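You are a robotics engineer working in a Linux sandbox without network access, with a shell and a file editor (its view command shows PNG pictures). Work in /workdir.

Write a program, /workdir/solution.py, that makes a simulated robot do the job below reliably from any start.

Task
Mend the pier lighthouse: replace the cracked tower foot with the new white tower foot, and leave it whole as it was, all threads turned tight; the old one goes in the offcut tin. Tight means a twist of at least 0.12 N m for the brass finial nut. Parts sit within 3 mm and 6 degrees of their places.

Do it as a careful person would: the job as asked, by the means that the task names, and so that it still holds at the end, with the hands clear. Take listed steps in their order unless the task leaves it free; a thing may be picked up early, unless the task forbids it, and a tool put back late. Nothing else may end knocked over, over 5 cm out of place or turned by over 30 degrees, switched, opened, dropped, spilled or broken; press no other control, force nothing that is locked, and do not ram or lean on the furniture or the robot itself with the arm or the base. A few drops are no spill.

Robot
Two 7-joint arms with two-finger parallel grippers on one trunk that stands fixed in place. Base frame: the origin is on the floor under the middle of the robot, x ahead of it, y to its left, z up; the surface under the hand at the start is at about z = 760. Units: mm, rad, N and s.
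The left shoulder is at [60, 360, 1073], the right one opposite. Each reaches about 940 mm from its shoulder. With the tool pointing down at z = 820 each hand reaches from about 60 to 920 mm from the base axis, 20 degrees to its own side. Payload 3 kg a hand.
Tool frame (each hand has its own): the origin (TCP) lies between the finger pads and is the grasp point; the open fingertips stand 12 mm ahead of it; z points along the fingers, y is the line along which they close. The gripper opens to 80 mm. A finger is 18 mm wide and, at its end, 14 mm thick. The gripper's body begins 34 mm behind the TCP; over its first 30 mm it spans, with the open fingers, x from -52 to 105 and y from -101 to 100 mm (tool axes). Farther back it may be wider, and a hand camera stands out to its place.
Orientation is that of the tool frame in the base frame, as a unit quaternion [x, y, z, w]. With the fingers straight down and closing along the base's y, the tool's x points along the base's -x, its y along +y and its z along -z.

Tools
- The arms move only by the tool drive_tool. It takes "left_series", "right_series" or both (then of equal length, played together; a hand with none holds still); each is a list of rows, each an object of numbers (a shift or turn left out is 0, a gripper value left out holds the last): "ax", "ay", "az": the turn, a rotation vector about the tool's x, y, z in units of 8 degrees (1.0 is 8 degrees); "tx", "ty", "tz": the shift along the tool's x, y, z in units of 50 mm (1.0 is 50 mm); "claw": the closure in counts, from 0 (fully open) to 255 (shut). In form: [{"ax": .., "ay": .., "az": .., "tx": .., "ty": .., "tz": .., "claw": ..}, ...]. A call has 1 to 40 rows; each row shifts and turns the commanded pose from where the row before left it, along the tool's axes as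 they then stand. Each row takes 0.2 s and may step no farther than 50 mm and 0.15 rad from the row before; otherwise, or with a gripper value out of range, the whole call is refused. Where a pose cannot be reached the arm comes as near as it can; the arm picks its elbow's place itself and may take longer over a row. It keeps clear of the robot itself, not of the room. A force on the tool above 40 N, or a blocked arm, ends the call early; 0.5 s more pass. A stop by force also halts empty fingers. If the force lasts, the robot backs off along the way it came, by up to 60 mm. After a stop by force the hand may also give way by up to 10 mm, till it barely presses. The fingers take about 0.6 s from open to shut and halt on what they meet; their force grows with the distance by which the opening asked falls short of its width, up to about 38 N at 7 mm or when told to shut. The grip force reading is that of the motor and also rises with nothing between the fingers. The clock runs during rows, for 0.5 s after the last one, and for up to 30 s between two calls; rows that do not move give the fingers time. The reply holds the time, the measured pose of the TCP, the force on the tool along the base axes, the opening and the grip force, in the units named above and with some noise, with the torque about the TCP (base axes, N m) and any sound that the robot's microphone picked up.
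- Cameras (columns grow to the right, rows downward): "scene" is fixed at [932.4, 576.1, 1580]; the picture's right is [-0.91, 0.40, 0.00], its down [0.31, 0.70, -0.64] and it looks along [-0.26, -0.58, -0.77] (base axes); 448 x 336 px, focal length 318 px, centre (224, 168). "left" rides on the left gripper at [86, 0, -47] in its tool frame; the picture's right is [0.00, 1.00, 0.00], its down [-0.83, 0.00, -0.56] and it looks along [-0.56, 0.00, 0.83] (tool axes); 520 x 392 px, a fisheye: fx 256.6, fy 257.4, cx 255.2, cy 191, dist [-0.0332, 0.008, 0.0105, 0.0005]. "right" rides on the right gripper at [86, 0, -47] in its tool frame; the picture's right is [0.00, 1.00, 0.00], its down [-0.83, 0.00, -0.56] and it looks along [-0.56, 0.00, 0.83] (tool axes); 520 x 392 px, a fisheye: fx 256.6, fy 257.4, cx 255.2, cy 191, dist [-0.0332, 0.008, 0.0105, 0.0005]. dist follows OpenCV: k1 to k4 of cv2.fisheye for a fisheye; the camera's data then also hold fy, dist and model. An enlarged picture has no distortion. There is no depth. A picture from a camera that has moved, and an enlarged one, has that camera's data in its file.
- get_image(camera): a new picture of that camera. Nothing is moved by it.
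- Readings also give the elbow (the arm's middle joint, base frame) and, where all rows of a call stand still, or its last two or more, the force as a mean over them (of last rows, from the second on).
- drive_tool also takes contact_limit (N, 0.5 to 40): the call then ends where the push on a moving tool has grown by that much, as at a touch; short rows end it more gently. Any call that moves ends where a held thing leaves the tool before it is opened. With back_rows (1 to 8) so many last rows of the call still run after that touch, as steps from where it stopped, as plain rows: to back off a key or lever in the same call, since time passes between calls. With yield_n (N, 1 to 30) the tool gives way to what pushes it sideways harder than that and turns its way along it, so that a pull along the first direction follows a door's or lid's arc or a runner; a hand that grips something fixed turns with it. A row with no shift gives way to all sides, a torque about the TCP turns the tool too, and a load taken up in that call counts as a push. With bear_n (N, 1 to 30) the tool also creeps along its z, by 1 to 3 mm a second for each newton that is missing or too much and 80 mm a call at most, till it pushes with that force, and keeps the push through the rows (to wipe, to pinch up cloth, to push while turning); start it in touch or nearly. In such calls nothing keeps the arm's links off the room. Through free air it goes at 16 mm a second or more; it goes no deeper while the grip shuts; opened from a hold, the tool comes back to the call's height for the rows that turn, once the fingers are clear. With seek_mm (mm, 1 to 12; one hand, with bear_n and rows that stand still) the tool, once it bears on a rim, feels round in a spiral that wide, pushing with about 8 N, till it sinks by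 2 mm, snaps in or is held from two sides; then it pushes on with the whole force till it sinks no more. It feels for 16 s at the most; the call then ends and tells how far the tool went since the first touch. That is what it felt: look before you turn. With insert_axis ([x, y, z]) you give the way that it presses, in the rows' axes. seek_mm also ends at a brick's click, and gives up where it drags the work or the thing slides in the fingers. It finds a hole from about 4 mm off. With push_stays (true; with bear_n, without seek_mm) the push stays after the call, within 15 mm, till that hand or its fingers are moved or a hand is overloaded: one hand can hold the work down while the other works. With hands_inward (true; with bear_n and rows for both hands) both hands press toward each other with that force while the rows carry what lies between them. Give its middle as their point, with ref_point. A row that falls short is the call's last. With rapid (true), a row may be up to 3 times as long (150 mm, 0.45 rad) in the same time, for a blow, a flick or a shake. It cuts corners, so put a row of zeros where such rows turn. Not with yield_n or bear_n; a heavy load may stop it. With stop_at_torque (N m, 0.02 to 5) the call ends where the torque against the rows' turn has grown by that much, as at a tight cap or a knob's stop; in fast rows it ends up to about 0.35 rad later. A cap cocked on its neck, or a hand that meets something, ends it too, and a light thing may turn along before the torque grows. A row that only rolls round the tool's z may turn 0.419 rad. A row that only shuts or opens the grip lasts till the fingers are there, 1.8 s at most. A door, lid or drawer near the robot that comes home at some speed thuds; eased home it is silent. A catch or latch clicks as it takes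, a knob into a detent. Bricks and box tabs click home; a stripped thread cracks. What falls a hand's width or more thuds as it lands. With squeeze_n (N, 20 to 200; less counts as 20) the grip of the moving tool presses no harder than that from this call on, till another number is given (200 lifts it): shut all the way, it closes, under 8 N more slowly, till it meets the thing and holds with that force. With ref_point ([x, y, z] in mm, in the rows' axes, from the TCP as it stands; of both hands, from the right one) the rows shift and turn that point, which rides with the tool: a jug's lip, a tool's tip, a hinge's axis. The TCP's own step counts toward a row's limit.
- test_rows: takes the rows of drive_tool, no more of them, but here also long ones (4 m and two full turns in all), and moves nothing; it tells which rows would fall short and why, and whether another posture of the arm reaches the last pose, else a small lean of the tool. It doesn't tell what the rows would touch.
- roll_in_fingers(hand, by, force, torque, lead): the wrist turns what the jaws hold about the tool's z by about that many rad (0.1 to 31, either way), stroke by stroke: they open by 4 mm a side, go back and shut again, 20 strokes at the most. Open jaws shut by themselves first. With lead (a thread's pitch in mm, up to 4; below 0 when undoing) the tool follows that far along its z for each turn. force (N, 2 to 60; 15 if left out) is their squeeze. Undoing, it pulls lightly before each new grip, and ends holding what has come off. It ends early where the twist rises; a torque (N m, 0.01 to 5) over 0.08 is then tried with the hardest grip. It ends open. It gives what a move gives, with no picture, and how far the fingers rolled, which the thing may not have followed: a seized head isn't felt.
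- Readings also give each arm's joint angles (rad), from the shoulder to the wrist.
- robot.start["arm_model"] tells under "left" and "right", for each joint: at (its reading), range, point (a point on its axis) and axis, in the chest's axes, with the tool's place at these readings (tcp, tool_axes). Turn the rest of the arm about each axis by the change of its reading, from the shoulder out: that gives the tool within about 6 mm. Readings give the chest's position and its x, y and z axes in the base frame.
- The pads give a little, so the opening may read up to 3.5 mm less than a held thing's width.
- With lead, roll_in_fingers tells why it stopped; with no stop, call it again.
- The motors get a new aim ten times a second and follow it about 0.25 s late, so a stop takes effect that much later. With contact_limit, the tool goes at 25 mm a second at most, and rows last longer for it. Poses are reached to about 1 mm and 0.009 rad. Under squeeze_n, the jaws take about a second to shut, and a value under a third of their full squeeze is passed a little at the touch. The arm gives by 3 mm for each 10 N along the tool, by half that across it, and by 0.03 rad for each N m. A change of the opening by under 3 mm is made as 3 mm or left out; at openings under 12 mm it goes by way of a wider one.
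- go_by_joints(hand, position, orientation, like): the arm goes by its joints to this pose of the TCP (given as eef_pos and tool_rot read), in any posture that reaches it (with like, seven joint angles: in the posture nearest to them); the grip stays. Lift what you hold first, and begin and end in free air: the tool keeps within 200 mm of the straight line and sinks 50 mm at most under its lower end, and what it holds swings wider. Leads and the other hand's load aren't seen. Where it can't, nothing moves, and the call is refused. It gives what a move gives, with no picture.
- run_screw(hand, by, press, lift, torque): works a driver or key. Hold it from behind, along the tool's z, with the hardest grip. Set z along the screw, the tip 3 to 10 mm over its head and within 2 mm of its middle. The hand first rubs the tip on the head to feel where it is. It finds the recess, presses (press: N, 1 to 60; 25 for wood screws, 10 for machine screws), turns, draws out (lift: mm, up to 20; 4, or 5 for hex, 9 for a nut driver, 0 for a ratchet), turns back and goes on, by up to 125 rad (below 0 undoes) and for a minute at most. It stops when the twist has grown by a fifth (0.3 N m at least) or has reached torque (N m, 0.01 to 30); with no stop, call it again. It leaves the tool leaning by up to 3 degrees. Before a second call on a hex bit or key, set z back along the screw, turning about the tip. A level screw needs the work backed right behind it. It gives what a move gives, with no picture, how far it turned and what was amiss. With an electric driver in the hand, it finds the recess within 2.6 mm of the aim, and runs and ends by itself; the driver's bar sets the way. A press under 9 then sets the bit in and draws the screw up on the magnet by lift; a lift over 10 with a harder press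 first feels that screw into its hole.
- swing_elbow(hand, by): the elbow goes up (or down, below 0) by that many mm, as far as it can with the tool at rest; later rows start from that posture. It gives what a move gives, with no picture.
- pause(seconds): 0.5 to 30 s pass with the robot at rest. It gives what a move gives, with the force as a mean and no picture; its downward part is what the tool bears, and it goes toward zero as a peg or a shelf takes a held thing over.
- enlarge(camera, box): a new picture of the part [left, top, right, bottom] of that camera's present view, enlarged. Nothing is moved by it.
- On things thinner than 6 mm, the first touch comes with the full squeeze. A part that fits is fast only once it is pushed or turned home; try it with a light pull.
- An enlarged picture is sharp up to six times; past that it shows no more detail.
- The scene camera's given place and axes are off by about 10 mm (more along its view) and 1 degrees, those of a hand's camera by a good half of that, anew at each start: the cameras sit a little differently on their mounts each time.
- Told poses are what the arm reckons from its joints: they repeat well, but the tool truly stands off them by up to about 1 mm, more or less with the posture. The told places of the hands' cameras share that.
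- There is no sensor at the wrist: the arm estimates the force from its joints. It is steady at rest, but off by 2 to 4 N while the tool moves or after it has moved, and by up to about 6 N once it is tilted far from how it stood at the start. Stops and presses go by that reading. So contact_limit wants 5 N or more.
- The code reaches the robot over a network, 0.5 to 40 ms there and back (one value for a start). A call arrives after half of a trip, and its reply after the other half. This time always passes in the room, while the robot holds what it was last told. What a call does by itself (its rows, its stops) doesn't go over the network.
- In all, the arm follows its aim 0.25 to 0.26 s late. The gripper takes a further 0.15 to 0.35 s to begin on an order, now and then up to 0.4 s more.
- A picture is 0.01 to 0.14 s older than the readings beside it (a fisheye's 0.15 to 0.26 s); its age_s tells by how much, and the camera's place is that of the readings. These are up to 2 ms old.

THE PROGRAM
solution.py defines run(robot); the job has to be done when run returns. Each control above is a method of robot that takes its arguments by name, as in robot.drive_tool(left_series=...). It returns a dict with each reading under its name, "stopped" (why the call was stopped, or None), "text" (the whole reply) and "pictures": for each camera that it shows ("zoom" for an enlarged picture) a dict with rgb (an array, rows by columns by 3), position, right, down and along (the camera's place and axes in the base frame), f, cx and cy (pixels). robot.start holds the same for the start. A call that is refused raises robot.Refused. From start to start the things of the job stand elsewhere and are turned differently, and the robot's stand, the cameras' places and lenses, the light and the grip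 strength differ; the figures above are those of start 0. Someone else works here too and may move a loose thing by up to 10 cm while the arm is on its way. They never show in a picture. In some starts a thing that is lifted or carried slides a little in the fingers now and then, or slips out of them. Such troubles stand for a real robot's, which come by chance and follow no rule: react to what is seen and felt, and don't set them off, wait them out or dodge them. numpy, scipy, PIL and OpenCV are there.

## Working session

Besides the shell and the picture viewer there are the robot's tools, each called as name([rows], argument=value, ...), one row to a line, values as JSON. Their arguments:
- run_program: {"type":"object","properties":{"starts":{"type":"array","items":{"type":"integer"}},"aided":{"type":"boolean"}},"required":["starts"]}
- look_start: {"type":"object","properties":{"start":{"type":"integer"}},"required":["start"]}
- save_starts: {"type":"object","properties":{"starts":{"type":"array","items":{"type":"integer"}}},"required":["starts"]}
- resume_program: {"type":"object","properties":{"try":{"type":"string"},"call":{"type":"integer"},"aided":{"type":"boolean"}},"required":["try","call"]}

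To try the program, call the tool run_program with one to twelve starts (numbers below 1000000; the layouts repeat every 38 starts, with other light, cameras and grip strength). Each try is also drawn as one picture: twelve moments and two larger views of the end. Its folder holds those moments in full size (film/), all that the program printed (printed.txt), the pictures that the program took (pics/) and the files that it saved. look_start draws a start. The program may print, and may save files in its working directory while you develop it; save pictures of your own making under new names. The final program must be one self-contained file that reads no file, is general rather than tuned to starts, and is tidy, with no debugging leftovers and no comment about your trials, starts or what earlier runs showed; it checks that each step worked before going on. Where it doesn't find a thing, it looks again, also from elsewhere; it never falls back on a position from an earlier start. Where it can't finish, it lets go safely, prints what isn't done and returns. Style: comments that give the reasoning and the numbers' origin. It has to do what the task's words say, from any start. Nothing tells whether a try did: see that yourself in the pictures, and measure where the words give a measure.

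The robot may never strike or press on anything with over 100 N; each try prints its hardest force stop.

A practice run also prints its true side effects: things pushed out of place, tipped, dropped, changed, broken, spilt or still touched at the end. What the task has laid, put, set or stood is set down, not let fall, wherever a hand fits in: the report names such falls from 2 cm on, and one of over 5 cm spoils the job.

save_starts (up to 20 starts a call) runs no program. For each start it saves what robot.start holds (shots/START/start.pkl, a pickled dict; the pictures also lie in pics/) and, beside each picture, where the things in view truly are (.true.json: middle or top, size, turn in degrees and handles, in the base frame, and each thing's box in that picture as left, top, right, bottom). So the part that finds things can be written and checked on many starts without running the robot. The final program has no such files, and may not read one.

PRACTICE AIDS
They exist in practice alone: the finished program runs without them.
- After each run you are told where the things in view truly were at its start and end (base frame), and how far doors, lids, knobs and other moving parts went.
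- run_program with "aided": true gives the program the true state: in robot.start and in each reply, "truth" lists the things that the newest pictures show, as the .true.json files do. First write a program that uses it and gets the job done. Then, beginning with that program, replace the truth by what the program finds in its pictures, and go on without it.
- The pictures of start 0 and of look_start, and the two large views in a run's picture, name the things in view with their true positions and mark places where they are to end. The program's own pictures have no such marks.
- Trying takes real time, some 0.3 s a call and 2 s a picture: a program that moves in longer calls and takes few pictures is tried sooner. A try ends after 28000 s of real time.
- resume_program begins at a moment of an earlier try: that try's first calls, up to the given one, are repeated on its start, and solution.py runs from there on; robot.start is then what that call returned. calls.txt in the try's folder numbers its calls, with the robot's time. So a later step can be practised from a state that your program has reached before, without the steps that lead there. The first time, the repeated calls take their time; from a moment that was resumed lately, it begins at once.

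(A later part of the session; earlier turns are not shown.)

run_program(starts=[4103,4104,4108,4110,4112,4114,4117,4121,4124,4130,4135,4137])

```text
start 4103: the program ran to its end; ended at 1016 s after 644 calls; force stops 0; side effects: none; picture: runs/045_start4103/film.png
truly, at the start (base frame, mm): model pier middle [801.0, -138.0, 832.0], turned 152.0 degrees; white tower foot middle [947.0, -214.0, 778.0], turned 113.0 degrees; red tower top middle [801.0, -138.0, 833.0], turned 152.0 degrees; black gallery middle [801.0, -138.0, 856.0], turned 152.0 degrees; yellow lantern middle [801.0, -138.0, 869.0], turned 152.0 degrees; green roof middle [801.0, -138.0, 888.0], turned 152.0 degrees; brass finial nut middle [801.0, -138.0, 906.0], turned 152.0 degrees; cracked tower foot middle [801.0, -138.0, 800.0], turned 152.0 degrees; offcut tin top [850.0, 310.0, 761.0], turned 90.0 degrees; model aircraft carrier middle [465.0, -204.0, 856.0], turned 90.0 degrees; dial middle [580.0, 410.0, 808.0], turned to 0.0 degrees (shut 0.0, open 355.0); tiny swept-wing attack jet middle [556.0, -278.0, 786.0], turned 89.0 degrees; tiny wide-winged bomber middle [553.0, -220.0, 788.0], turned 90.0 degrees; tiny mid-size delta jet middle [555.0, -309.0, 786.0], turned 90.0 degrees; ship nameplate middle [534.0, -206.0, 786.0], turned 90.0 degrees; booklet cover middle [636.0, 70.0, 763.0], turned to -0.0 degrees (shut 0.0, open 180.0)
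truly, at the end (base frame, mm): model pier middle [801.0, -137.0, 832.0], turned 152.0 degrees; white tower foot middle [801.0, -137.0, 800.0], turned 92.0 degrees; red tower top middle [802.0, -137.0, 833.0], turned 152.0 degrees; black gallery middle [802.0, -137.0, 856.0], turned 152.0 degrees; yellow lantern middle [802.0, -137.0, 869.0], turned 152.0 degrees; green roof middle [802.0, -137.0, 888.0], turned 152.0 degrees; brass finial nut middle [801.0, -137.0, 906.0], turned -108.0 degrees; cracked tower foot middle [850.0, 311.0, 782.0], turned -170.0 degrees; offcut tin top [850.0, 310.0, 761.0], turned 90.0 degrees; dial middle [580.0, 410.0, 808.0], turned to 0.0 degrees (shut 0.0, open 355.0); kitchen timer middle [580.0, 410.0, 777.0], turned 90.0 degrees; tiny mid-size delta jet middle [555.0, -309.0, 786.0], turned 90.0 degrees; model aircraft carrier middle [465.0, -204.0, 856.0], turned 90.0 degrees; wooden display base middle [450.0, -219.0, 775.0], turned 90.0 degrees; masking tape middle [600.0, 550.0, 772.0], turned 90.0 degrees; aircraft sprue middle [576.0, -256.0, 778.0], turned 90.0 degrees
truly, parts that move: dial turns from 0 (shut) to 355 (open) degrees: 0 at the start, 0 to 0 on the way, 0 at the end; booklet cover turns from 0 (shut) to 180 (open) degrees: -0 at the start, -0 to -0 on the way, -0 at the end; kitchen scale tare button slides from 0 (shut) to 2 (open) mm: -0 at the start, -0 to -0 on the way, -0 at the end; middle table drawer slides from 0 (shut) to 310 (open) mm: 0 at the start, 0 to 0 on the way, 0 at the end
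The lighthouse is mended and the cracked foot is in the tin.

start 4104: the program ran to its end; ended at 1007 s after 636 calls; force stops 0; side effects: none; picture: runs/045_start4104/film.png
truly, at the start (base frame, mm): model pier middle [761.0, -169.0, 832.0], turned 135.0 degrees; white tower foot middle [915.0, -247.0, 778.0], turned 110.0 degrees; red tower top middle [761.0, -169.0, 833.0], turned 135.0 degrees; black gallery middle [761.0, -169.0, 856.0], turned 135.0 degrees; yellow lantern middle [761.0, -169.0, 869.0], turned 135.0 degrees; green roof middle [761.0, -169.0, 888.0], turned 135.0 degrees; brass finial nut middle [761.0, -169.0, 906.0], turned 135.0 degrees; cracked tower foot middle [761.0, -169.0, 800.0], turned 135.0 degrees; offcut tin top [850.0, 310.0, 761.0], turned 90.0 degrees; tiny mid-size delta jet middle [555.0, -309.0, 786.0], turned 90.0 degrees; tiny swept-wing attack jet middle [556.0, -278.0, 786.0], turned 89.0 degrees; tiny wide delta jet middle [601.0, -310.0, 768.0], turned 90.0 degrees; aircraft sprue middle [576.0, -256.0, 778.0], turned 90.0 degrees; model submarine middle [481.0, -15.0, 859.0], turned 93.0 degrees; tiny short-winged fighter middle [602.0, -273.0, 768.0], turned 90.0 degrees; long dark runner middle [569.0, -284.0, 765.0], turned 90.0 degrees
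truly, at the end (base frame, mm): model pier middle [761.0, -169.0, 832.0], turned 134.0 degrees; white tower foot middle [760.0, -169.0, 800.0], turned 134.0 degrees; red tower top middle [760.0, -169.0, 833.0], turned 134.0 degrees; black gallery middle [760.0, -169.0, 856.0], turned 134.0 degrees; yellow lantern middle [760.0, -169.0, 869.0], turned 134.0 degrees; green roof middle [760.0, -169.0, 888.0], turned 134.0 degrees; brass finial nut middle [761.0, -169.0, 906.0], turned -145.0 degrees; cracked tower foot middle [848.0, 313.0, 782.0], turned -151.0 degrees; offcut tin top [850.0, 310.0, 761.0], turned 90.0 degrees; dial middle [580.0, 410.0, 808.0], turned to 0.0 degrees (shut 0.0, open 355.0); kitchen timer middle [580.0, 410.0, 777.0], turned 90.0 degrees; tiny mid-size delta jet middle [555.0, -309.0, 786.0], turned 90.0 degrees; model aircraft carrier middle [465.0, -204.0, 856.0], turned 90.0 degrees; wooden display base middle [450.0, -219.0, 775.0], turned 90.0 degrees; masking tape middle [600.0, 550.0, 772.0], turned 90.0 degrees; aircraft sprue middle [576.0, -256.0, 778.0], turned 90.0 degrees
truly, parts that move: dial turns from 0 (shut) to 355 (open) degrees: 0 at the start, 0 to 0 on the way, 0 at the end; kitchen scale tare button slides from 0 (shut) to 2 (open) mm: -0 at the start, -0 to -0 on the way, -0 at the end; booklet cover turns from 0 (shut) to 180 (open) degrees: -0 at the start, -0 to -0 on the way, -0 at the end
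The lighthouse is mended and the cracked foot is in the tin.

start 4108: the program ran to its end; ended at 865 s after 564 calls; force stops 0; side effects: none; picture: runs/045_start4108/film.png
truly, at the start (base frame, mm): model pier middle [587.0, -53.0, 832.0], turned -62.0 degrees; white tower foot middle [507.0, 56.0, 778.0], turned -70.0 degrees; red tower top middle [587.0, -53.0, 833.0], turned -62.0 degrees; black gallery middle [587.0, -53.0, 856.0], turned -62.0 degrees; yellow lantern middle [587.0, -53.0, 869.0], turned -62.0 degrees; green roof middle [587.0, -53.0, 888.0], turned -62.0 degrees; brass finial nut middle [587.0, -53.0, 906.0], turned -62.0 degrees; cracked tower foot middle [587.0, -53.0, 800.0], turned -62.0 degrees; offcut tin top [600.0, -560.0, 761.0], turned -90.0 degrees; cork sanding block middle [540.0, -400.0, 772.0], turned -82.0 degrees; tiny jet middle [540.0, -228.0, 764.0], turned -90.0 degrees; spare runner middle [540.0, -230.0, 762.0], turned -90.0 degrees; destroyer hull middle [600.0, 200.0, 769.0], turned -78.0 degrees; tug hull middle [685.0, 200.0, 770.0], turned -85.0 degrees; frigate hull middle [530.0, 190.0, 769.0], turned -93.0 degrees; offcut tin middle [600.0, -560.0, 774.0], turned -96.0 degrees
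truly, at the end (base frame, mm): model pier middle [587.0, -53.0, 832.0], turned -62.0 degrees; white tower foot middle [586.0, -53.0, 800.0], turned -62.0 degrees; red tower top middle [586.0, -53.0, 833.0], turned -62.0 degrees; black gallery middle [586.0, -53.0, 856.0], turned -62.0 degrees; yellow lantern middle [586.0, -53.0, 869.0], turned -72.0 degrees; green roof middle [586.0, -53.0, 888.0], turned -72.0 degrees; brass finial nut middle [587.0, -53.0, 906.0], turned -10.0 degrees; cracked tower foot middle [601.0, -560.0, 782.0], turned 38.0 degrees; offcut tin top [600.0, -560.0, 761.0], turned -90.0 degrees; cork sanding block middle [540.0, -400.0, 772.0], turned -82.0 degrees; blue detail brush middle [555.0, 419.0, 763.0], turned -93.0 degrees; dusting brush middle [515.0, -570.0, 776.0], turned -87.0 degrees; red paint brush middle [595.0, 429.0, 763.0], turned -86.0 degrees; offcut tin middle [600.0, -560.0, 774.0], turned -96.0 degrees; tiny jet middle [540.0, -228.0, 764.0], turned -90.0 degrees; spare runner middle [540.0, -230.0, 762.0], turned -90.0 degrees
truly, parts that move: kitchen scale tare button slides from 0 (shut) to 2 (open) mm: -0 at the start, -0 to -0 on the way, -0 at the end; middle table drawer slides from 0 (shut) to 310 (open) mm: 0 at the start, 0 to 0 on the way, 0 at the end; booklet cover turns from 0 (shut) to 180 (open) degrees: -0 at the start, -0 to -0 on the way, -0 at the end; left table drawer slides from 0 (shut) to 310 (open) mm: 0 at the start, 0 to 0 on the way, 0 at the end; dial turns from 0 (shut) to 355 (open) degrees: 0 at the start, 0 to 0 on the way, 0 at the end
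The lighthouse is mended and the cracked foot is in the tin.

start 4110: the program ran to its end; ended at 944 s after 620 calls; force stops 0; side effects: none; picture: runs/045_start4110/film.png
truly, at the start (base frame, mm): model pier middle [698.0, -73.0, 832.0], turned -101.0 degrees; white tower foot middle [653.0, 57.0, 778.0], turned -85.0 degrees; red tower top middle [698.0, -73.0, 833.0], turned -101.0 degrees; black gallery middle [698.0, -73.0, 856.0], turned -101.0 degrees; yellow lantern middle [698.0, -73.0, 869.0], turned -101.0 degrees; green roof middle [698.0, -73.0, 888.0], turned -101.0 degrees; brass finial nut middle [698.0, -73.0, 906.0], turned -101.0 degrees; cracked tower foot middle [698.0, -73.0, 800.0], turned -101.0 degrees; offcut tin top [700.0, -560.0, 761.0], turned -90.0 degrees; cork sanding block middle [640.0, -400.0, 772.0], turned -82.0 degrees
truly, at the end (base frame, mm): model pier middle [698.0, -74.0, 832.0], turned -101.0 degrees; white tower foot middle [698.0, -74.0, 800.0], turned -102.0 degrees; red tower top middle [698.0, -74.0, 833.0], turned -102.0 degrees; black gallery middle [698.0, -74.0, 856.0], turned -102.0 degrees; yellow lantern middle [698.0, -74.0, 869.0], turned -102.0 degrees; green roof middle [698.0, -74.0, 888.0], turned -102.0 degrees; brass finial nut middle [698.0, -74.0, 906.0], turned -49.0 degrees; cracked tower foot middle [700.0, -559.0, 782.0], turned -180.0 degrees; offcut tin top [700.0, -560.0, 761.0], turned -90.0 degrees; cork sanding block middle [640.0, -400.0, 772.0], turned -82.0 degrees; blue detail brush middle [655.0, 419.0, 763.0], turned -93.0 degrees; dusting brush middle [615.0, -570.0, 776.0], turned -87.0 degrees; red paint brush middle [695.0, 429.0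, 763.0], turned -86.0 degrees
truly, parts that move: middle table drawer slides from 0 (shut) to 310 (open) mm: 0 at the start, 0 to 0 on the way, 0 at the end; booklet cover turns from 0 (shut) to 180 (open) degrees: -0 at the start, -0 to -0 on the way, -0 at the end; kitchen scale tare button slides from 0 (shut) to 2 (open) mm: -0 at the start, -0 to -0 on the way, -0 at the end; left table drawer slides from 0 (shut) to 310 (open) mm: 0 at the start, 0 to 0 on the way, 0 at the end; dial turns from 0 (shut) to 355 (open) degrees: 0 at the start, 0 to 0 on the way, 0 at the end; right table drawer slides from 0 (shut) to 310 (open) mm: 0 at the start, 0 to 0 on the way, 0 at the end
Trying again: the lantern wasn't where it had been.
The lighthouse is mended and the cracked foot is in the tin.

start 4112: the program ran to its end; ended at 870 s after 559 calls; force stops 0; side effects: none; picture: runs/045_start4112/film.png
truly, at the start (base frame, mm): model pier middle [569.0, -85.0, 832.0], turned -128.0 degrees; white tower foot middle [653.0, -5.0, 778.0], turned -109.0 degrees; red tower top middle [569.0, -85.0, 833.0], turned -128.0 degrees; black gallery middle [569.0, -85.0, 856.0], turned -128.0 degrees; yellow lantern middle [569.0, -85.0, 869.0], turned -128.0 degrees; green roof middle [569.0, -85.0, 888.0], turned -128.0 degrees; brass finial nut middle [569.0, -85.0, 906.0], turned -128.0 degrees; cracked tower foot middle [569.0, -85.0, 800.0], turned -128.0 degrees; offcut tin top [700.0, -560.0, 761.0], turned -90.0 degrees; frigate hull middle [630.0, 190.0, 769.0], turned -93.0 degrees; destroyer hull middle [700.0, 200.0, 769.0], turned -78.0 degrees; cork sanding block middle [640.0, -400.0, 772.0], turned -82.0 degrees; tug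 hull middle [785.0, 200.0, 770.0], turned -85.0 degrees; tiny jet middle [640.0, -228.0, 764.0], turned -90.0 degrees; spare runner middle [640.0, -230.0, 762.0], turned -90.0 degrees; dusting brush middle [615.0, -570.0, 776.0], turned -87.0 degrees
truly, at the end (base frame, mm): model pier middle [569.0, -85.0, 832.0], turned -128.0 degrees; white tower foot middle [569.0, -85.0, 800.0], turned -127.0 degrees; red tower top middle [569.0, -85.0, 833.0], turned -127.0 degrees; black gallery middle [569.0, -85.0, 856.0], turned -127.0 degrees; yellow lantern middle [569.0, -86.0, 869.0], turned -130.0 degrees; green roof middle [569.0, -85.0, 888.0], turned -132.0 degrees; brass finial nut middle [569.0, -85.0, 906.0], turned -58.0 degrees; cracked tower foot middle [698.0, -560.0, 782.0], turned 32.0 degrees; offcut tin top [700.0, -560.0, 761.0], turned -90.0 degrees; cork sanding block middle [640.0, -400.0, 772.0], turned -82.0 degrees; blue detail brush middle [655.0, 419.0, 763.0], turned -93.0 degrees; dusting brush middle [615.0, -570.0, 776.0], turned -87.0 degrees; red paint brush middle [695.0, 429.0, 763.0], turned -86.0 degrees
truly, parts that move: middle table drawer slides from 0 (shut) to 310 (open) mm: 0 at the start, 0 to 0 on the way, 0 at the end; right table drawer slides from 0 (shut) to 310 (open) mm: 0 at the start, 0 to 0 on the way, 0 at the end; booklet cover turns from 0 (shut) to 180 (open) degrees: -0 at the start, -0 to -0 on the way, -0 at the end; dial turns from 0 (shut) to 355 (open) degrees: 0 at the start, 0 to 0 on the way, 0 at the end
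The lighthouse is mended and the cracked foot is in the tin.

start 4114: the program ran to its end; ended at 882 s after 578 calls; force stops 0; side effects: none; picture: runs/045_start4114/film.png
truly, at the start (base frame, mm): model pier middle [393.0, -199.0, 832.0], turned -141.0 degrees; white tower foot middle [532.0, -65.0, 778.0], turned -101.0 degrees; red tower top middle [393.0, -199.0, 833.0], turned -141.0 degrees; black gallery middle [393.0, -199.0, 856.0], turned -141.0 degrees; yellow lantern middle [393.0, -199.0, 869.0], turned -141.0 degrees; green roof middle [393.0, -199.0, 888.0], turned -141.0 degrees; brass finial nut middle [393.0, -199.0, 906.0], turned -141.0 degrees; cracked tower foot middle [393.0, -199.0, 800.0], turned -141.0 degrees; offcut tin top [600.0, -560.0, 761.0], turned -90.0 degrees; cork sanding block middle [540.0, -400.0, 772.0], turned -82.0 degrees
truly, at the end (base frame, mm): model pier middle [393.0, -199.0, 832.0], turned -141.0 degrees; white tower foot middle [393.0, -199.0, 800.0], turned 39.0 degrees; red tower top middle [393.0, -199.0, 833.0], turned -141.0 degrees; black gallery middle [393.0, -199.0, 856.0], turned -138.0 degrees; yellow lantern middle [393.0, -199.0, 869.0], turned -139.0 degrees; green roof middle [393.0, -199.0, 888.0], turned -132.0 degrees; brass finial nut middle [393.0, -199.0, 906.0], turned -135.0 degrees; cracked tower foot middle [603.0, -558.0, 782.0], turned 154.0 degrees; offcut tin top [600.0, -560.0, 761.0], turned -90.0 degrees; cork sanding block middle [540.0, -400.0, 772.0], turned -82.0 degrees; blue detail brush middle [555.0, 419.0, 763.0], turned -93.0 degrees; dusting brush middle [515.0, -570.0, 776.0], turned -87.0 degrees; red paint brush middle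 [595.0, 429.0, 763.0], turned -86.0 degrees; offcut tin middle [600.0, -560.0, 774.0], turned -96.0 degrees; tiny jet middle [540.0, -228.0, 764.0], turned -90.0 degrees; spare runner middle [540.0, -230.0, 762.0], turned -90.0 degrees
truly, parts that move: left table drawer slides from 0 (shut) to 310 (open) mm: 0 at the start, 0 to 0 on the way, 0 at the end; middle table drawer slides from 0 (shut) to 310 (open) mm: 0 at the start, 0 to 0 on the way, 0 at the end; kitchen scale tare button slides from 0 (shut) to 2 (open) mm: -0 at the start, -0 to -0 on the way, -0 at the end; right table drawer slides from 0 (shut) to 310 (open) mm: 0 at the start, 0 to 0 on the way, 0 at the end; dial turns from 0 (shut) to 355 (open) degrees: 0 at the start, 0 to 0 on the way, 0 at the end
The lighthouse is mended and the cracked foot is in the tin.

start 4117: the program ran to its end; ended at 885 s after 566 calls; force stops 0; side effects: none; picture: runs/045_start4117/film.png
truly, at the start (base frame, mm): model pier middle [479.0, -100.0, 832.0], turned -105.0 degrees; white tower foot middle [555.0, 43.0, 778.0], turned -68.0 degrees; red tower top middle [479.0, -100.0, 833.0], turned -105.0 degrees; black gallery middle [479.0, -100.0, 856.0], turned -105.0 degrees; yellow lantern middle [479.0, -100.0, 869.0], turned -105.0 degrees; green roof middle [479.0, -100.0, 888.0], turned -105.0 degrees; brass finial nut middle [479.0, -100.0, 906.0], turned -105.0 degrees; cracked tower foot middle [479.0, -100.0, 800.0], turned -105.0 degrees; offcut tin top [600.0, -560.0, 761.0], turned -90.0 degrees; cork sanding block middle [540.0, -400.0, 772.0], turned -82.0 degrees; offcut tin middle [600.0, -560.0, 774.0], turned -96.0 degrees; dusting brush middle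 [515.0, -570.0, 776.0], turned -87.0 degrees; tiny jet middle [540.0, -228.0, 764.0], turned -90.0 degrees; spare runner middle [540.0, -230.0, 762.0], turned -90.0 degrees; frigate hull middle [530.0, 190.0, 769.0], turned -93.0 degrees; destroyer hull middle [600.0, 200.0, 769.0], turned -78.0 degrees
truly, at the end (base frame, mm): model pier middle [479.0, -100.0, 832.0], turned -105.0 degrees; white tower foot middle [479.0, -100.0, 800.0], turned 75.0 degrees; red tower top middle [479.0, -100.0, 833.0], turned -105.0 degrees; black gallery middle [479.0, -100.0, 856.0], turned -105.0 degrees; yellow lantern middle [479.0, -100.0, 869.0], turned -110.0 degrees; green roof middle [479.0, -100.0, 888.0], turned -102.0 degrees; brass finial nut middle [479.0, -100.0, 906.0], turned -99.0 degrees; cracked tower foot middle [600.0, -559.0, 782.0], turned 176.0 degrees; offcut tin top [600.0, -560.0, 761.0], turned -90.0 degrees; cork sanding block middle [540.0, -400.0, 772.0], turned -82.0 degrees; blue detail brush middle [555.0, 419.0, 763.0], turned -93.0 degrees; dusting brush middle [515.0, -570.0, 776.0], turned -87.0 degrees; red paint brush middle [595.0, 429.0, 763.0], turned -86.0 degrees; offcut tin middle [600.0, -560.0, 774.0], turned -96.0 degrees; tiny jet middle [540.0, -228.0, 764.0], turned -90.0 degrees; spare runner middle [540.0, -230.0, 762.0], turned -90.0 degrees
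truly, parts that move: middle table drawer slides from 0 (shut) to 310 (open) mm: 0 at the start, 0 to 0 on the way, 0 at the end; right table drawer slides from 0 (shut) to 310 (open) mm: 0 at the start, 0 to 0 on the way, 0 at the end; booklet cover turns from 0 (shut) to 180 (open) degrees: -0 at the start, -0 to -0 on the way, -0 at the end; dial turns from 0 (shut) to 355 (open) degrees: 0 at the start, 0 to 0 on the way, 0 at the end
The lighthouse is mended and the cracked foot is in the tin.

start 4121: the program ran to its end; ended at 1196 s after 726 calls; force stops 0; side effects: none; picture: runs/045_start4121/film.png
truly, at the start (base frame, mm): model pier middle [787.0, -186.0, 832.0], turned 145.0 degrees; white tower foot middle [925.0, -277.0, 778.0], turned 105.0 degrees; red tower top middle [787.0, -186.0, 833.0], turned 145.0 degrees; black gallery middle [787.0, -186.0, 856.0], turned 145.0 degrees; yellow lantern middle [787.0, -186.0, 869.0], turned 145.0 degrees; green roof middle [787.0, -186.0, 888.0], turned 145.0 degrees; brass finial nut middle [787.0, -186.0, 906.0], turned 145.0 degrees; cracked tower foot middle [787.0, -186.0, 800.0], turned 145.0 degrees; offcut tin top [850.0, 310.0, 761.0], turned 90.0 degrees; model aircraft carrier middle [465.0, -204.0, 856.0], turned 90.0 degrees; ship nameplate middle [534.0, -206.0, 786.0], turned 90.0 degrees; tiny wide-winged bomber middle [553.0, -220.0, 788.0], turned 90.0 degrees; wooden display base middle [450.0, -219.0, 775.0], turned 90.0 degrees; tiny swept-wing attack jet middle [556.0, -278.0, 786.0], turned 89.0 degrees; tiny mid-size delta jet middle [555.0, -309.0, 786.0], turned 90.0 degrees; model submarine middle [481.0, -15.0, 859.0], turned 93.0 degrees
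truly, at the end (base frame, mm): model pier middle [786.0, -187.0, 832.0], turned 145.0 degrees; white tower foot middle [787.0, -187.0, 800.0], turned 145.0 degrees; red tower top middle [787.0, -187.0, 833.0], turned 141.0 degrees; black gallery middle [660.0, -120.0, 768.0], turned -5.0 degrees; yellow lantern middle [641.0, -522.0, 772.0], turned -80.0 degrees; green roof middle [621.0, -420.0, 767.0], turned 175.0 degrees; brass finial nut middle [722.0, -319.0, 770.0], turned -47.0 degrees; cracked tower foot middle [850.0, 305.0, 782.0], turned -128.0 degrees; offcut tin top [850.0, 310.0, 761.0], turned 90.0 degrees; tiny tow tractor middle [603.0, -134.0, 763.0], turned 90.0 degrees; sprue stub middle [599.0, -123.0, 762.0], turned 90.0 degrees; sprue stub middle [586.0, -127.0, 762.0], turned 90.0 degrees; sprue corner middle [603.0, -62.0, 762.0], turned 90.0 degrees; sprue stub middle [592.0, -165.0, 762.0], turned 90.0 degrees; tiny folded-wing radar plane middle [595.0, -203.0, 772.0], turned 90.0 degrees; short thin dark sprue rod middle [602.0, -26.0, 764.0], turned 90.0 degrees
truly, parts that move: dial turns from 0 (shut) to 355 (open) degrees: 0 at the start, 0 to 0 on the way, 0 at the end; kitchen scale tare button slides from 0 (shut) to 2 (open) mm: -0 at the start, -0 to -0 on the way, -0 at the end; booklet cover turns from 0 (shut) to 180 (open) degrees: -0 at the start, -0 to -0 on the way, -0 at the end
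Trying again: the gallery wasn't where it had been.
Trying again: the gallery had to be brought into the open.
Trying again: the gallery had to be brought into the open.
Trying again: the gallery had to be brought into the open.
Trying again: the gallery had to be brought into the open.
Trying again: the gallery had to be brought into the open.
Trying again: the gallery had to be brought into the open.
Trying again: the gallery had to be brought into the open.
Trying again: the gallery had to be brought into the open.
Trying again: the gallery had to be brought into the open.
Trying again: the gallery had to be brought into the open.
Trying again: the gallery had to be brought into the open.
Trying again: the gallery had to be brought into the open.
Trying again: the gallery had to be brought into the open.
Trying again: the gallery had to be brought into the open.
Stopped: the step kept going wrong. Not done: put on the gallery, put on the lantern, put on the roof, put on the finial nut, set the pier straight, take the hands away.

start 4124: the program ran to its end; ended at 881 s after 561 calls; force stops 0; side effects: none; picture: runs/045_start4124/film.png
truly, at the start (base frame, mm): model pier middle [700.0, -59.0, 832.0], turned -72.0 degrees; white tower foot middle [598.0, 53.0, 778.0], turned -79.0 degrees; red tower top middle [700.0, -59.0, 833.0], turned -72.0 degrees; black gallery middle [700.0, -59.0, 856.0], turned -72.0 degrees; yellow lantern middle [700.0, -59.0, 869.0], turned -72.0 degrees; green roof middle [700.0, -59.0, 888.0], turned -72.0 degrees; brass finial nut middle [700.0, -59.0, 906.0], turned -72.0 degrees; cracked tower foot middle [700.0, -59.0, 800.0], turned -72.0 degrees; offcut tin top [650.0, -560.0, 761.0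], turned -90.0 degrees; cork sanding block middle [590.0, -400.0, 772.0], turned -82.0 degrees; tiny jet middle [590.0, -228.0, 764.0], turned -90.0 degrees; spare runner middle [590.0, -230.0, 762.0], turned -90.0 degrees; destroyer hull middle [650.0, 200.0, 769.0], turned -78.0 degrees; frigate hull middle [580.0, 190.0, 769.0], turned -93.0 degrees; tug hull middle [735.0, 200.0, 770.0], turned -85.0 degrees; dusting brush middle [565.0, -570.0, 776.0], turned -87.0 degrees
truly, at the end (base frame, mm): model pier middle [700.0, -59.0, 832.0], turned -72.0 degrees; white tower foot middle [699.0, -60.0, 800.0], turned -72.0 degrees; red tower top middle [700.0, -59.0, 833.0], turned -71.0 degrees; black gallery middle [700.0, -59.0, 856.0], turned -71.0 degrees; yellow lantern middle [700.0, -59.0, 869.0], turned -71.0 degrees; green roof middle [700.0, -60.0, 888.0], turned -69.0 degrees; brass finial nut middle [700.0, -59.0, 906.0], turned 9.0 degrees; cracked tower foot middle [649.0, -560.0, 782.0], turned -166.0 degrees; offcut tin top [650.0, -560.0, 761.0], turned -90.0 degrees; cork sanding block middle [590.0, -400.0, 772.0], turned -82.0 degrees; blue detail brush middle [605.0, 419.0, 763.0], turned -93.0 degrees; dusting brush middle [565.0, -570.0, 776.0], turned -87.0 degrees; red paint brush middle [645.0, 429.0, 763.0], turned -86.0 degrees; offcut tin middle [650.0, -560.0, 774.0], turned -96.0 degrees; tiny jet middle [590.0, -228.0, 764.0], turned -90.0 degrees; spare runner middle [590.0, -230.0, 762.0], turned -90.0 degrees
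truly, parts that move: booklet cover turns from 0 (shut) to 180 (open) degrees: -0 at the start, -0 to -0 on the way, -0 at the end; dial turns from 0 (shut) to 355 (open) degrees: 0 at the start, 0 to 0 on the way, 0 at the end
The lighthouse is mended and the cracked foot is in the tin.

start 4130: the program ran to its end; ended at 1017 s after 662 calls; force stops 0; side effects: none; picture: runs/045_start4130/film.png
truly, at the start (base frame, mm): model pier middle [663.0, -142.0, 832.0], turned -48.0 degrees; white tower foot middle [534.0, -14.0, 778.0], turned -83.0 degrees; red tower top middle [663.0, -142.0, 833.0], turned -48.0 degrees; black gallery middle [663.0, -142.0, 856.0], turned -48.0 degrees; yellow lantern middle [663.0, -142.0, 869.0], turned -48.0 degrees; green roof middle [663.0, -142.0, 888.0], turned -48.0 degrees; brass finial nut middle [663.0, -142.0, 906.0], turned -48.0 degrees; cracked tower foot middle [663.0, -142.0, 800.0], turned -48.0 degrees; offcut tin top [600.0, -610.0, 761.0], turned -90.0 degrees; cork sanding block middle [540.0, -450.0, 772.0], turned -82.0 degrees; dusting brush middle [515.0, -620.0, 776.0], turned -87.0 degrees; tiny jet middle [540.0, -278.0, 764.0], turned -90.0 degrees; spare runner middle [540.0, -280.0, 762.0], turned -90.0 degrees; offcut tin middle [600.0, -610.0, 774.0], turned -96.0 degrees; frigate hull middle [530.0, 140.0, 769.0], turned -93.0 degrees; destroyer hull middle [600.0, 150.0, 769.0], turned -78.0 degrees
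truly, at the end (base frame, mm): model pier middle [663.0, -142.0, 832.0], turned 132.0 degrees; white tower foot middle [663.0, -142.0, 800.0], turned -167.0 degrees; red tower top middle [663.0, -142.0, 833.0], turned 121.0 degrees; black gallery middle [663.0, -142.0, 856.0], turned 126.0 degrees; yellow lantern middle [663.0, -142.0, 869.0], turned 132.0 degrees; green roof middle [664.0, -142.0, 888.0], turned 122.0 degrees; brass finial nut middle [663.0, -142.0, 906.0], turned -11.0 degrees; cracked tower foot middle [599.0, -609.0, 782.0], turned -4.0 degrees; offcut tin top [600.0, -610.0, 761.0], turned -90.0 degrees; cork sanding block middle [540.0, -450.0, 772.0], turned -82.0 degrees; blue detail brush middle [555.0, 369.0, 763.0], turned -93.0 degrees; red paint brush middle [595.0, 379.0, 763.0], turned -86.0 degrees; tiny jet middle [540.0, -278.0, 764.0], turned -90.0 degrees; spare runner middle [540.0, -280.0, 762.0], turned -90.0 degrees; dusting brush middle [515.0, -620.0, 776.0], turned -87.0 degrees; offcut tin middle [600.0, -610.0, 774.0], turned -96.0 degrees
truly, parts that move: booklet cover turns from 0 (shut) to 180 (open) degrees: -0 at the start, -0 to -0 on the way, -0 at the end; kitchen scale tare button slides from 0 (shut) to 2 (open) mm: -0 at the start, -0 to -0 on the way, -0 at the end; dial turns from 0 (shut) to 355 (open) degrees: 0 at the start, 0 to 0 on the way, 0 at the end
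Trying again: the finial nut slipped out of the fingers.
Trying again: the finial nut wasn't where it had been.
The lighthouse is mended and the cracked foot is in the tin.

start 4135: the program ran to its end; ended at 902 s after 573 calls; force stops 0; side effects: none; picture: runs/045_start4135/film.png
truly, at the start (base frame, mm): model pier middle [456.0, -148.0, 832.0], turned -49.0 degrees; white tower foot middle [531.0, -59.0, 778.0], turned -100.0 degrees; red tower top middle [456.0, -148.0, 833.0], turned -49.0 degrees; black gallery middle [456.0, -148.0, 856.0], turned -49.0 degrees; yellow lantern middle [456.0, -148.0, 869.0], turned -49.0 degrees; green roof middle [456.0, -148.0, 888.0], turned -49.0 degrees; brass finial nut middle [456.0, -148.0, 906.0], turned -49.0 degrees; cracked tower foot middle [456.0, -148.0, 800.0], turned -49.0 degrees; offcut tin top [600.0, -660.0, 761.0], turned -90.0 degrees; cork sanding block middle [540.0, -500.0, 772.0], turned -82.0 degrees; tiny jet middle [540.0, -328.0, 764.0], turned -90.0 degrees; spare runner middle [540.0, -330.0, 762.0], turned -90.0 degrees; frigate hull middle [530.0, 90.0, 769.0], turned -93.0 degrees; destroyer hull middle [600.0, 100.0, 769.0], turned -78.0 degrees; dusting brush middle [515.0, -670.0, 776.0], turned -87.0 degrees; offcut tin middle [600.0, -660.0, 774.0], turned -96.0 degrees
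truly, at the end (base frame, mm): model pier middle [457.0, -148.0, 832.0], turned -49.0 degrees; white tower foot middle [458.0, -148.0, 800.0], turned -109.0 degrees; red tower top middle [457.0, -148.0, 833.0], turned -49.0 degrees; black gallery middle [457.0, -148.0, 856.0], turned -49.0 degrees; yellow lantern middle [457.0, -148.0, 869.0], turned -49.0 degrees; green roof middle [457.0, -148.0, 888.0], turned -42.0 degrees; brass finial nut middle [457.0, -148.0, 906.0], turned 15.0 degrees; cracked tower foot middle [602.0, -660.0, 782.0], turned -85.0 degrees; offcut tin top [600.0, -660.0, 761.0], turned -90.0 degrees; cork sanding block middle [540.0, -500.0, 772.0], turned -82.0 degrees; tiny jet middle [540.0, -328.0, 764.0], turned -90.0 degrees; spare runner middle [540.0, -330.0, 762.0], turned -90.0 degrees; blue detail brush middle [555.0, 319.0, 763.0], turned -93.0 degrees; red paint brush middle [595.0, 329.0, 763.0], turned -86.0 degrees; dusting brush middle [515.0, -670.0, 776.0], turned -87.0 degrees; offcut tin middle [600.0, -660.0, 774.0], turned -96.0 degrees
truly, parts that move: middle table drawer slides from 0 (shut) to 310 (open) mm: 0 at the start, 0 to 0 on the way, 0 at the end; right table drawer slides from 0 (shut) to 310 (open) mm: 0 at the start, 0 to 0 on the way, 0 at the end; kitchen scale tare button slides from 0 (shut) to 2 (open) mm: -0 at the start, -0 to -0 on the way, -0 at the end; left table drawer slides from 0 (shut) to 310 (open) mm: 0 at the start, 0 to 0 on the way, 0 at the end; dial turns from 0 (shut) to 355 (open) degrees: 0 at the start, 0 to 0 on the way, 0 at the end
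Trying again: the finial nut wasn't where it had been.
The lighthouse is mended and the cracked foot is in the tin.

start 4137: the program ran to its end; ended at 911 s after 580 calls; force stops 0; side effects: none; picture: runs/045_start4137/film.png
truly, at the start (base frame, mm): model pier middle [593.0, -66.0, 832.0], turned -50.0 degrees; white tower foot middle [616.0, 61.0, 778.0], turned -91.0 degrees; red tower top middle [593.0, -66.0, 833.0], turned -50.0 degrees; black gallery middle [593.0, -66.0, 856.0], turned -50.0 degrees; yellow lantern middle [593.0, -66.0, 869.0], turned -50.0 degrees; green roof middle [593.0, -66.0, 888.0], turned -50.0 degrees; brass finial nut middle [593.0, -66.0, 906.0], turned -50.0 degrees; cracked tower foot middle [593.0, -66.0, 800.0], turned -50.0 degrees; offcut tin top [700.0, -560.0, 761.0], turned -90.0 degrees; cork sanding block middle [640.0, -400.0, 772.0], turned -82.0 degrees; frigate hull middle [630.0, 190.0, 769.0], turned -93.0 degrees; destroyer hull middle [700.0, 200.0, 769.0], turned -78.0 degrees; tiny jet middle [640.0, -228.0, 764.0], turned -90.0 degrees; spare runner middle [640.0, -230.0, 762.0], turned -90.0 degrees; dusting brush middle [615.0, -570.0, 776.0], turned -87.0 degrees
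truly, at the end (base frame, mm): model pier middle [594.0, -66.0, 832.0], turned -50.0 degrees; white tower foot middle [595.0, -66.0, 800.0], turned -111.0 degrees; red tower top middle [594.0, -66.0, 833.0], turned -49.0 degrees; black gallery middle [594.0, -66.0, 856.0], turned -56.0 degrees; yellow lantern middle [594.0, -66.0, 869.0], turned -50.0 degrees; green roof middle [594.0, -66.0, 888.0], turned -44.0 degrees; brass finial nut middle [594.0, -66.0, 906.0], turned 8.0 degrees; cracked tower foot middle [699.0, -559.0, 782.0], turned -146.0 degrees; offcut tin top [700.0, -560.0, 761.0], turned -90.0 degrees; cork sanding block middle [640.0, -400.0, 772.0], turned -82.0 degrees; blue detail brush middle [655.0, 419.0, 763.0], turned -93.0 degrees; dusting brush middle [615.0, -570.0, 776.0], turned -87.0 degrees; red paint brush middle [695.0, 429.0, 763.0], turned -86.0 degrees
truly, parts that move: middle table drawer slides from 0 (shut) to 310 (open) mm: 0 at the start, 0 to 0 on the way, 0 at the end; booklet cover turns from 0 (shut) to 180 (open) degrees: -0 at the start, -0 to -0 on the way, -0 at the end; kitchen scale tare button slides from 0 (shut) to 2 (open) mm: -0 at the start, -0 to -0 on the way, -0 at the end; dial turns from 0 (shut) to 355 (open) degrees: 0 at the start, 0 to 0 on the way, 0 at the end
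The lighthouse is mended and the cracked foot is in the tin.
```

```bash
cd /workdir && ls runs/045_start4121 runs/045_start4130 && ls runs/045_start4121/pics | wc -l && sed -n 1,330p solution.py
```

```text
runs/045_start4121:
calls.txt
film
film.png
pics
printed.txt
solution.py

runs/045_start4130:
calls.txt
film
film.png
pics
printed.txt
solution.py
166
"""Mend the pier lighthouse.

The lighthouse is a stack of turned parts on a rod, held by a finial nut. One hand
unscrews the nut, stands the parts on free table, puts the cracked foot in the tin,
threads the new foot and the parts back on and turns the nut tight. Every place comes
from fitting the things' outlines to pictures from the hand's camera.
Lengths are in mm, angles in rad.
"""
from contextlib import suppress
from dataclasses import dataclass
from itertools import combinations

import cv2
import numpy as np
from scipy.ndimage import grey_closing, map_coordinates
from scipy.spatial.transform import Rotation

TABLE = 760.0
UP = np.array([0.0, 0.0, 1.0])
TURN = 2 * np.pi
YAWS = np.arange(24) * TURN / 24
CLEAR = TABLE + 210      # a TCP this high carries any part over the finial (156 tall)
LEAN = np.radians(43)    # so leant, the rod passes between the palm and the camera
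ASIDE = 33               # so far toward the camera, a held part doesn't hide what it is to go onto
CAMERA = np.array([86.0, 0.0, -47.0])   # in the tool frame, as given
GIVE = 0.3               # mm that the arm yields for each newton along the tool
STILL = [{"tx": 0.0}]


class Trouble(Exception):
    """The job can't be finished."""


class Setback(Trouble):
    """A step didn't work out, and is worth another go."""


class Blocked(Setback):
    """An arm didn't get where it was sent."""


def rotation(vector):
    return cv2.Rodrigues(np.asarray(vector, float))[0]


def rotation_vector(matrix):
    return Rotation.from_matrix(matrix).as_rotvec()


def facing(yaw, lean=0.0):
    """Fingers down, with the hand's body leaning off toward the direction yaw."""
    return rotation(yaw * UP) @ rotation([0, lean, 0]) @ np.diag([-1.0, 1.0, -1.0])


def yaw_of(rot):
    return np.arctan2(-rot[0, 1], rot[1, 1])


def towards(yaw):
    return np.array([np.cos(yaw), np.sin(yaw), 0.0])


def wrap(angle, period=TURN):
    return (angle + period / 2) % period - period / 2


def at(xy, z):
    return np.array([xy[0], xy[1], z], float)


def cage(xy, radius, low, high):
    """Points round an upright cylinder, its heights counted from the table."""
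    return [at(xy, TABLE + height) + radius * towards(side * TURN / 8) for height in (low, high) for side in range(8)]


def norm(vectors):
    return np.linalg.norm(vectors, axis=-1)


def ramp(x, zero, one):
    return np.clip((x - zero) / (one - zero), 0, 1)


def blur(image, sigma):
    return cv2.GaussianBlur(np.asarray(image, np.float32), (0, 0), sigma)


# --------------------------------------------------------------------------- the parts

@dataclass(frozen=True)
class Part:
    """A turned part; sizes were measured on enlarged pictures."""
    name: str
    outline: tuple      # corners (radius, height) from its underside up
    seat: float         # its underside in the lighthouse, over the table
    grip: float         # the TCP over its underside: the fingertips clear what it stands on
    width: float        # what the opening reads when it is held
    repeat: float       # it looks the same after this turn
    colour: tuple       # logarithms of its red, green and blue against the table's
    marks: tuple = ()   # radius and height of its dark windows or bars, which show how it is turned
    lean: float = LEAN

    @property
    def height(self):
        return self.outline[-1][1]

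    @property
    def radius(self):
        return max(radius for radius, _ in self.outline)


FOOT_OUTLINE = ((22, 0), (22, 8.3), (18.5, 36))
NUT_OUTLINE = ((7.6, 0), (10, 2.1), (10, 11), (2.8, 14.8), (1.4, 20))
OLD_FOOT = Part("cracked foot", FOOT_OUTLINE, 22, 30, 40.5, TURN / 6, (0.1, 0.05, -0.2))
NEW_FOOT = Part("new foot", FOOT_OUTLINE, 22, 30, 40.5, TURN / 6, (0.3, 0.37, 0.45), (19.7, 24.5))
TOWER_TOP = Part("red tower top", ((18.4, 0), (16, 30)), 58, 24, 33.5, TURN / 24, (0, -1.1, -1.1))
GALLERY = Part("gallery", ((20, 0), (23, 2), (23, 9)), 88, 15.5, 45, TURN / 16, (-1.2, -1.15, -1.05))
LANTERN = Part("lantern", ((13, 0), (13, 7.6), (13, 24)), 97, 23, 25, TURN / 8, (-1.3, -1.2, -1.1), (13, 12))
ROOF = Part("roof", ((17, 0), (17, 8), (3, 15)), 121, 15.5, 33, TURN / 24, (-0.9, -0.25, -0.4))
NUT = Part("finial nut", NUT_OUTLINE, 136, 14.5, 19, TURN / 20, (-0.4, -0.6, -1.45), lean=0.0)
UPPER_PARTS = [TOWER_TOP, GALLERY, LANTERN, ROOF, NUT]


# ------------------------------------------------------------------------ the pictures

class View:
    """A picture with its camera. A hand's camera sits a few mm off its given place:
    mount holds that shift and its turn (in 1/100 rad), both in the picture's axes."""

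    def __init__(self, picture, arm=None):
        self.lens, self.arm, self.fields = picture, arm, {}
        self.rgb = picture["rgb"].astype(np.float32)
        self.told_axes = Rotation.from_matrix(
            np.transpose([picture[axis] for axis in ("right", "down", "along")])).as_matrix()
        if arm:
            self.pos, self.rot, self.gap, self.held = arm.pos, arm.rot, arm.gap, arm.held

    def camera(self):
        if not self.arm:
            return np.array(self.lens["position"], float), self.told_axes
        shift, turn = self.arm.mount[:3], self.arm.mount[3:] / 100
        return self.pos + self.rot @ CAMERA + self.told_axes @ shift, self.told_axes @ rotation(turn)

    def project(self, points):
        (eye, axes), lens = self.camera(), self.lens
        x, y, z = np.moveaxis((points - eye) @ axes, -1, 0)
        if lens.get("model") == "fisheye":
            across = np.hypot(x, y) + 1e-9
            angle = np.arctan2(across, z)
            scale = angle * np.polyval([*lens["dist"][::-1], 1], angle ** 2) / across
        else:
            scale = 1 / np.maximum(z, 1)
        return np.stack([lens["cx"] + lens["f"] * x * scale,
                         lens["cy"] + lens.get("fy", lens["f"]) * y * scale], -1)

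    def shows(self, points):
        """Which points lie in the frame and aren't behind the fingers, the palm or a held part."""
        pixels = self.project(points)
        shown = ((pixels > 3) & (pixels < np.array(self.rgb.shape[1::-1]) - 4)).all(-1)
        if self.arm:
            eye, way = (self.camera()[0] - self.pos) @ self.rot, (points - self.camera()[0]) @ self.rot
            inner, outer = self.gap / 2 - 2, self.gap / 2 + 30
            for box in (((-12, inner, -40), (12, outer, 14)), ((-12, -outer, -40), (12, -inner, 14)),
                        ((-26, -105, -100), (26, 105, -31))):
                crossings = (np.array(box) - eye) / (way[..., None, :] + 1e-9)
                shown &= crossings.min(-2).max(-1).clip(0) > crossings.max(-2).min(-1).clip(None, 1)
            if self.held:
                to_part = (self.held.height / 2 - self.held.grip) * self.rot[2] - eye
                beside = norm(np.cross(way, to_part)) / norm(way) > self.held.radius + 2
                shown &= beside | (norm(way - to_part) < 40)
        return shown

    def colours(self, points):
        return sample(self.rgb, self.project(points))

    def pixel_size(self, point):
        return norm(point - self.camera()[0]) / self.lens["f"]

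    def edge_field(self, spread):
        """The picture's edge directions, spread by so many pixels and scaled back to full strength."""
        spread = round(spread, 1)
        if not self.fields:
            self.fields[0] = edge_directions(self.rgb)
        if spread not in self.fields:
            self.fields[spread] = blur(self.fields[0], spread) * np.hypot(spread, 1) / 2.5
        return self.fields[spread]


def edge_directions(rgb):
    """Cosine and sine of twice the edges' direction. Faint and strong edges count alike,
    so the light doesn't matter, and the grain, which runs all ways, cancels out."""
    level = np.log(blur(rgb, 1) + 25)
    x, y = cv2.Sobel(level, -1, 1, 0) / 8, cv2.Sobel(level, -1, 0, 1) / 8
    xx, xy, yy = (x * x).mean(2), (x * y).mean(2), (y * y).mean(2)
    return np.dstack([xx - yy, 2 * xy]) / (blur(xx + yy, 2.5) + 0.012 ** 2)[..., None]


def sample(image, pixels):
    """The image at a table of pixel places."""
    return cv2.remap(image, np.clip(pixels, -9, 999).astype(np.float32), None, cv2.INTER_LINEAR)


CELL = 2.0
PLAN = np.stack(np.meshgrid(np.arange(200, 1100, CELL), np.arange(-900, 900, CELL), indexing="ij"), -1)


def plan_view(view, height):
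    """The picture redrawn from above for one height over the table, and where it is valid."""
    points = np.dstack([PLAN, np.full(PLAN.shape[:2], TABLE + height)])
    return view.colours(points), view.shows(points)


def on_plan(layer, xy):
    cells = np.clip(((xy - PLAN[0, 0]) / CELL).round().astype(int), 0, np.array(layer.shape[:2]) - 1)
    return layer[cells[..., 0], cells[..., 1]]


def bare_table(view):
    """Where a picture shows bare table, its one big smooth patch, and how well it sees there."""
    rgb, shown = plan_view(view, 0)
    level = np.log(rgb + 15)
    rough = blur(np.abs(blur(level, 1) - blur(level, 4)).max(2), 2) > 0.028
    _, labels, stats, _ = cv2.connectedComponentsWithStats(rough.astype(np.uint8))
    rough &= stats[labels, cv2.CC_STAT_AREA] > 70       # smaller marks are the wood's own
    smooth = cv2.morphologyEx((shown & ~rough).astype(np.uint8), cv2.MORPH_OPEN, np.ones((5, 5)))
    _, labels = cv2.connectedComponents(smooth, connectivity=4)
    light = np.bincount(labels.ravel(), (rgb.mean(2) * smooth).ravel())
    eye = view.camera()[0]
    detail = view.lens["f"] * (eye[2] - TABLE) / (norm(PLAN - eye[:2]) ** 2 + (eye[2] - TABLE) ** 2)
    return labels == light.argmax(), shown * detail ** 2


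# ---------------------------------------------------------------------- outline fitting
# A pose is (x, y, z, direction, tilt): a thing's underside, and its axis tilted toward that
# direction. A held part has a sixth figure, its tilt to the side. Edges are pairs of points
# close together, in the thing's own frame.

def axes_of(poses):
    return Rotation.from_euler("ZYX"[:poses.shape[-1] - 3], poses[..., 3:]).as_matrix()


def placed(points, poses):
    """Points of a thing in the base frame, for one pose or for a table of poses."""
    return points @ np.swapaxes(axes_of(poses), -1, -2) + poses[..., None, :3]


def standing(xy, height=0.0, direction=0.0):
    return np.array([xy[0], xy[1], TABLE + height, direction, 0.0])


def line(*corners, spacing=2.0):
    edges = []
    for start, end in zip(np.array(corners[:-1], float), np.array(corners[1:], float)):
        count = int(norm(end - start) / spacing) + 1
        points = start + (np.arange(count)[:, None] + 0.5) / count * (end - start)
        edges.append(np.stack([points, points + (end - start) / 1000], 1))
    return np.vstack(edges)


def ring(radius, height):
    angles = np.linspace(0, TURN, int(6 + 3.5 * radius), endpoint=False)[:, None] + [0, 0.001]
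    return np.stack([radius * np.cos(angles), radius * np.sin(angles), np.full_like(angles, height)], -1)


class Shape:
    """What a camera sees of a thing: its edges, and the flanks of a turned body."""

    def __init__(self, outline=(), edges=(), cover=None):
        self.outline, self.edges = outline, edges
        self.cover = outline if cover is None else cover    # the turned body that hides edges

    def hidden(self, points, eye):
        if not len(self.cover):
            return np.zeros(len(points), bool)
        way = (eye - points) / norm(eye - points)[:, None]
        ray = points + np.arange(1, 160, 1.5)[:, None, None] * way
        radii, heights = np.transpose(self.cover)
        return (norm(ray[..., :2]) < np.interp(ray[..., 2], heights, radii, 0, 0) - 0.15).any(0)

    def seen(self, view, pose):
        """The edges in sight when the thing has about this pose."""
        eye = (view.camera()[0] - pose[:3]) @ axes_of(pose)
        edges = list(self.edges)
        for (low_radius, low), (high_radius, high) in zip(self.outline, self.outline[1:]):
            # A cone's flanks are where the line of sight grazes it.
            cosine = (low_radius + (high_radius - low_radius) / (high - low + 1e-6) * (eye[2] - low)) / norm(eye[:2])
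            if high - low > 2 and abs(cosine) < 1:
                for side in (-1, 1):
                    out = towards(np.arctan2(eye[1], eye[0]) + side * np.arccos(cosine))
                    edges.append(line(low_radius * out + low * UP, high_radius * out + high * UP))
        edges = np.vstack(edges)
        return edges[~self.hidden(edges[:, 0], eye) & view.shows(placed(edges[:, 0], pose))]


def drawn(view, edges, poses):
    """Where the edges fall in the picture, and their normals there."""
    pixels = view.project(placed(edges[:, 0], poses))
    along = view.project(placed(edges[:, 1], poses)) - pixels
    return pixels, along[..., ::-1] * [1, -1] / (norm(along)[..., None] + 1e-12)


def response(field, pixels, normals):
    """How clearly the picture has edges with these normals at these places."""
    found, (x, y) = sample(field, pixels), np.moveaxis(normals, -1, 0)
    return found[..., 0] * (x * x - y * y) + found[..., 1] * 2 * x * y


def match(view, shape, poses, slack):
    """For poses alike, how well the shape's edges lie on the picture's, give or take slack mm."""
    middle = poses[len(poses) // 2]
    edges = shape.seen(view, middle)
    if len(edges) < 12:
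        return np.zeros(len(poses))
    field = view.edge_field(slack / view.pixel_size(middle[:3]))
    return np.concatenate([response(field, *drawn(view, edges, some)).mean(1)
                           for some in np.array_split(poses, len(poses) // 500 + 1)])


def evidence(view, shape, pose):
    """For each edge in sight: its place in the picture (in mm), its normal, and how clearly it is there."""
    size, edges = view.pixel_size(pose[:3]), shape.seen(view, pose)
    if len(edges) < 12:
        return np.eye(2), np.eye(2), np.zeros(2)
    pixels, normals = drawn(view, edges, pose)
    return pixels * size, normals, response(view.edge_field(0.3 / size), pixels[None], normals)[0]


def sureness(view, shape, pose):
    """The match in the direction where it is worst: edges that all run one way prove nothing."""
    _, normals, clear = evidence(view, shape, pose)
```

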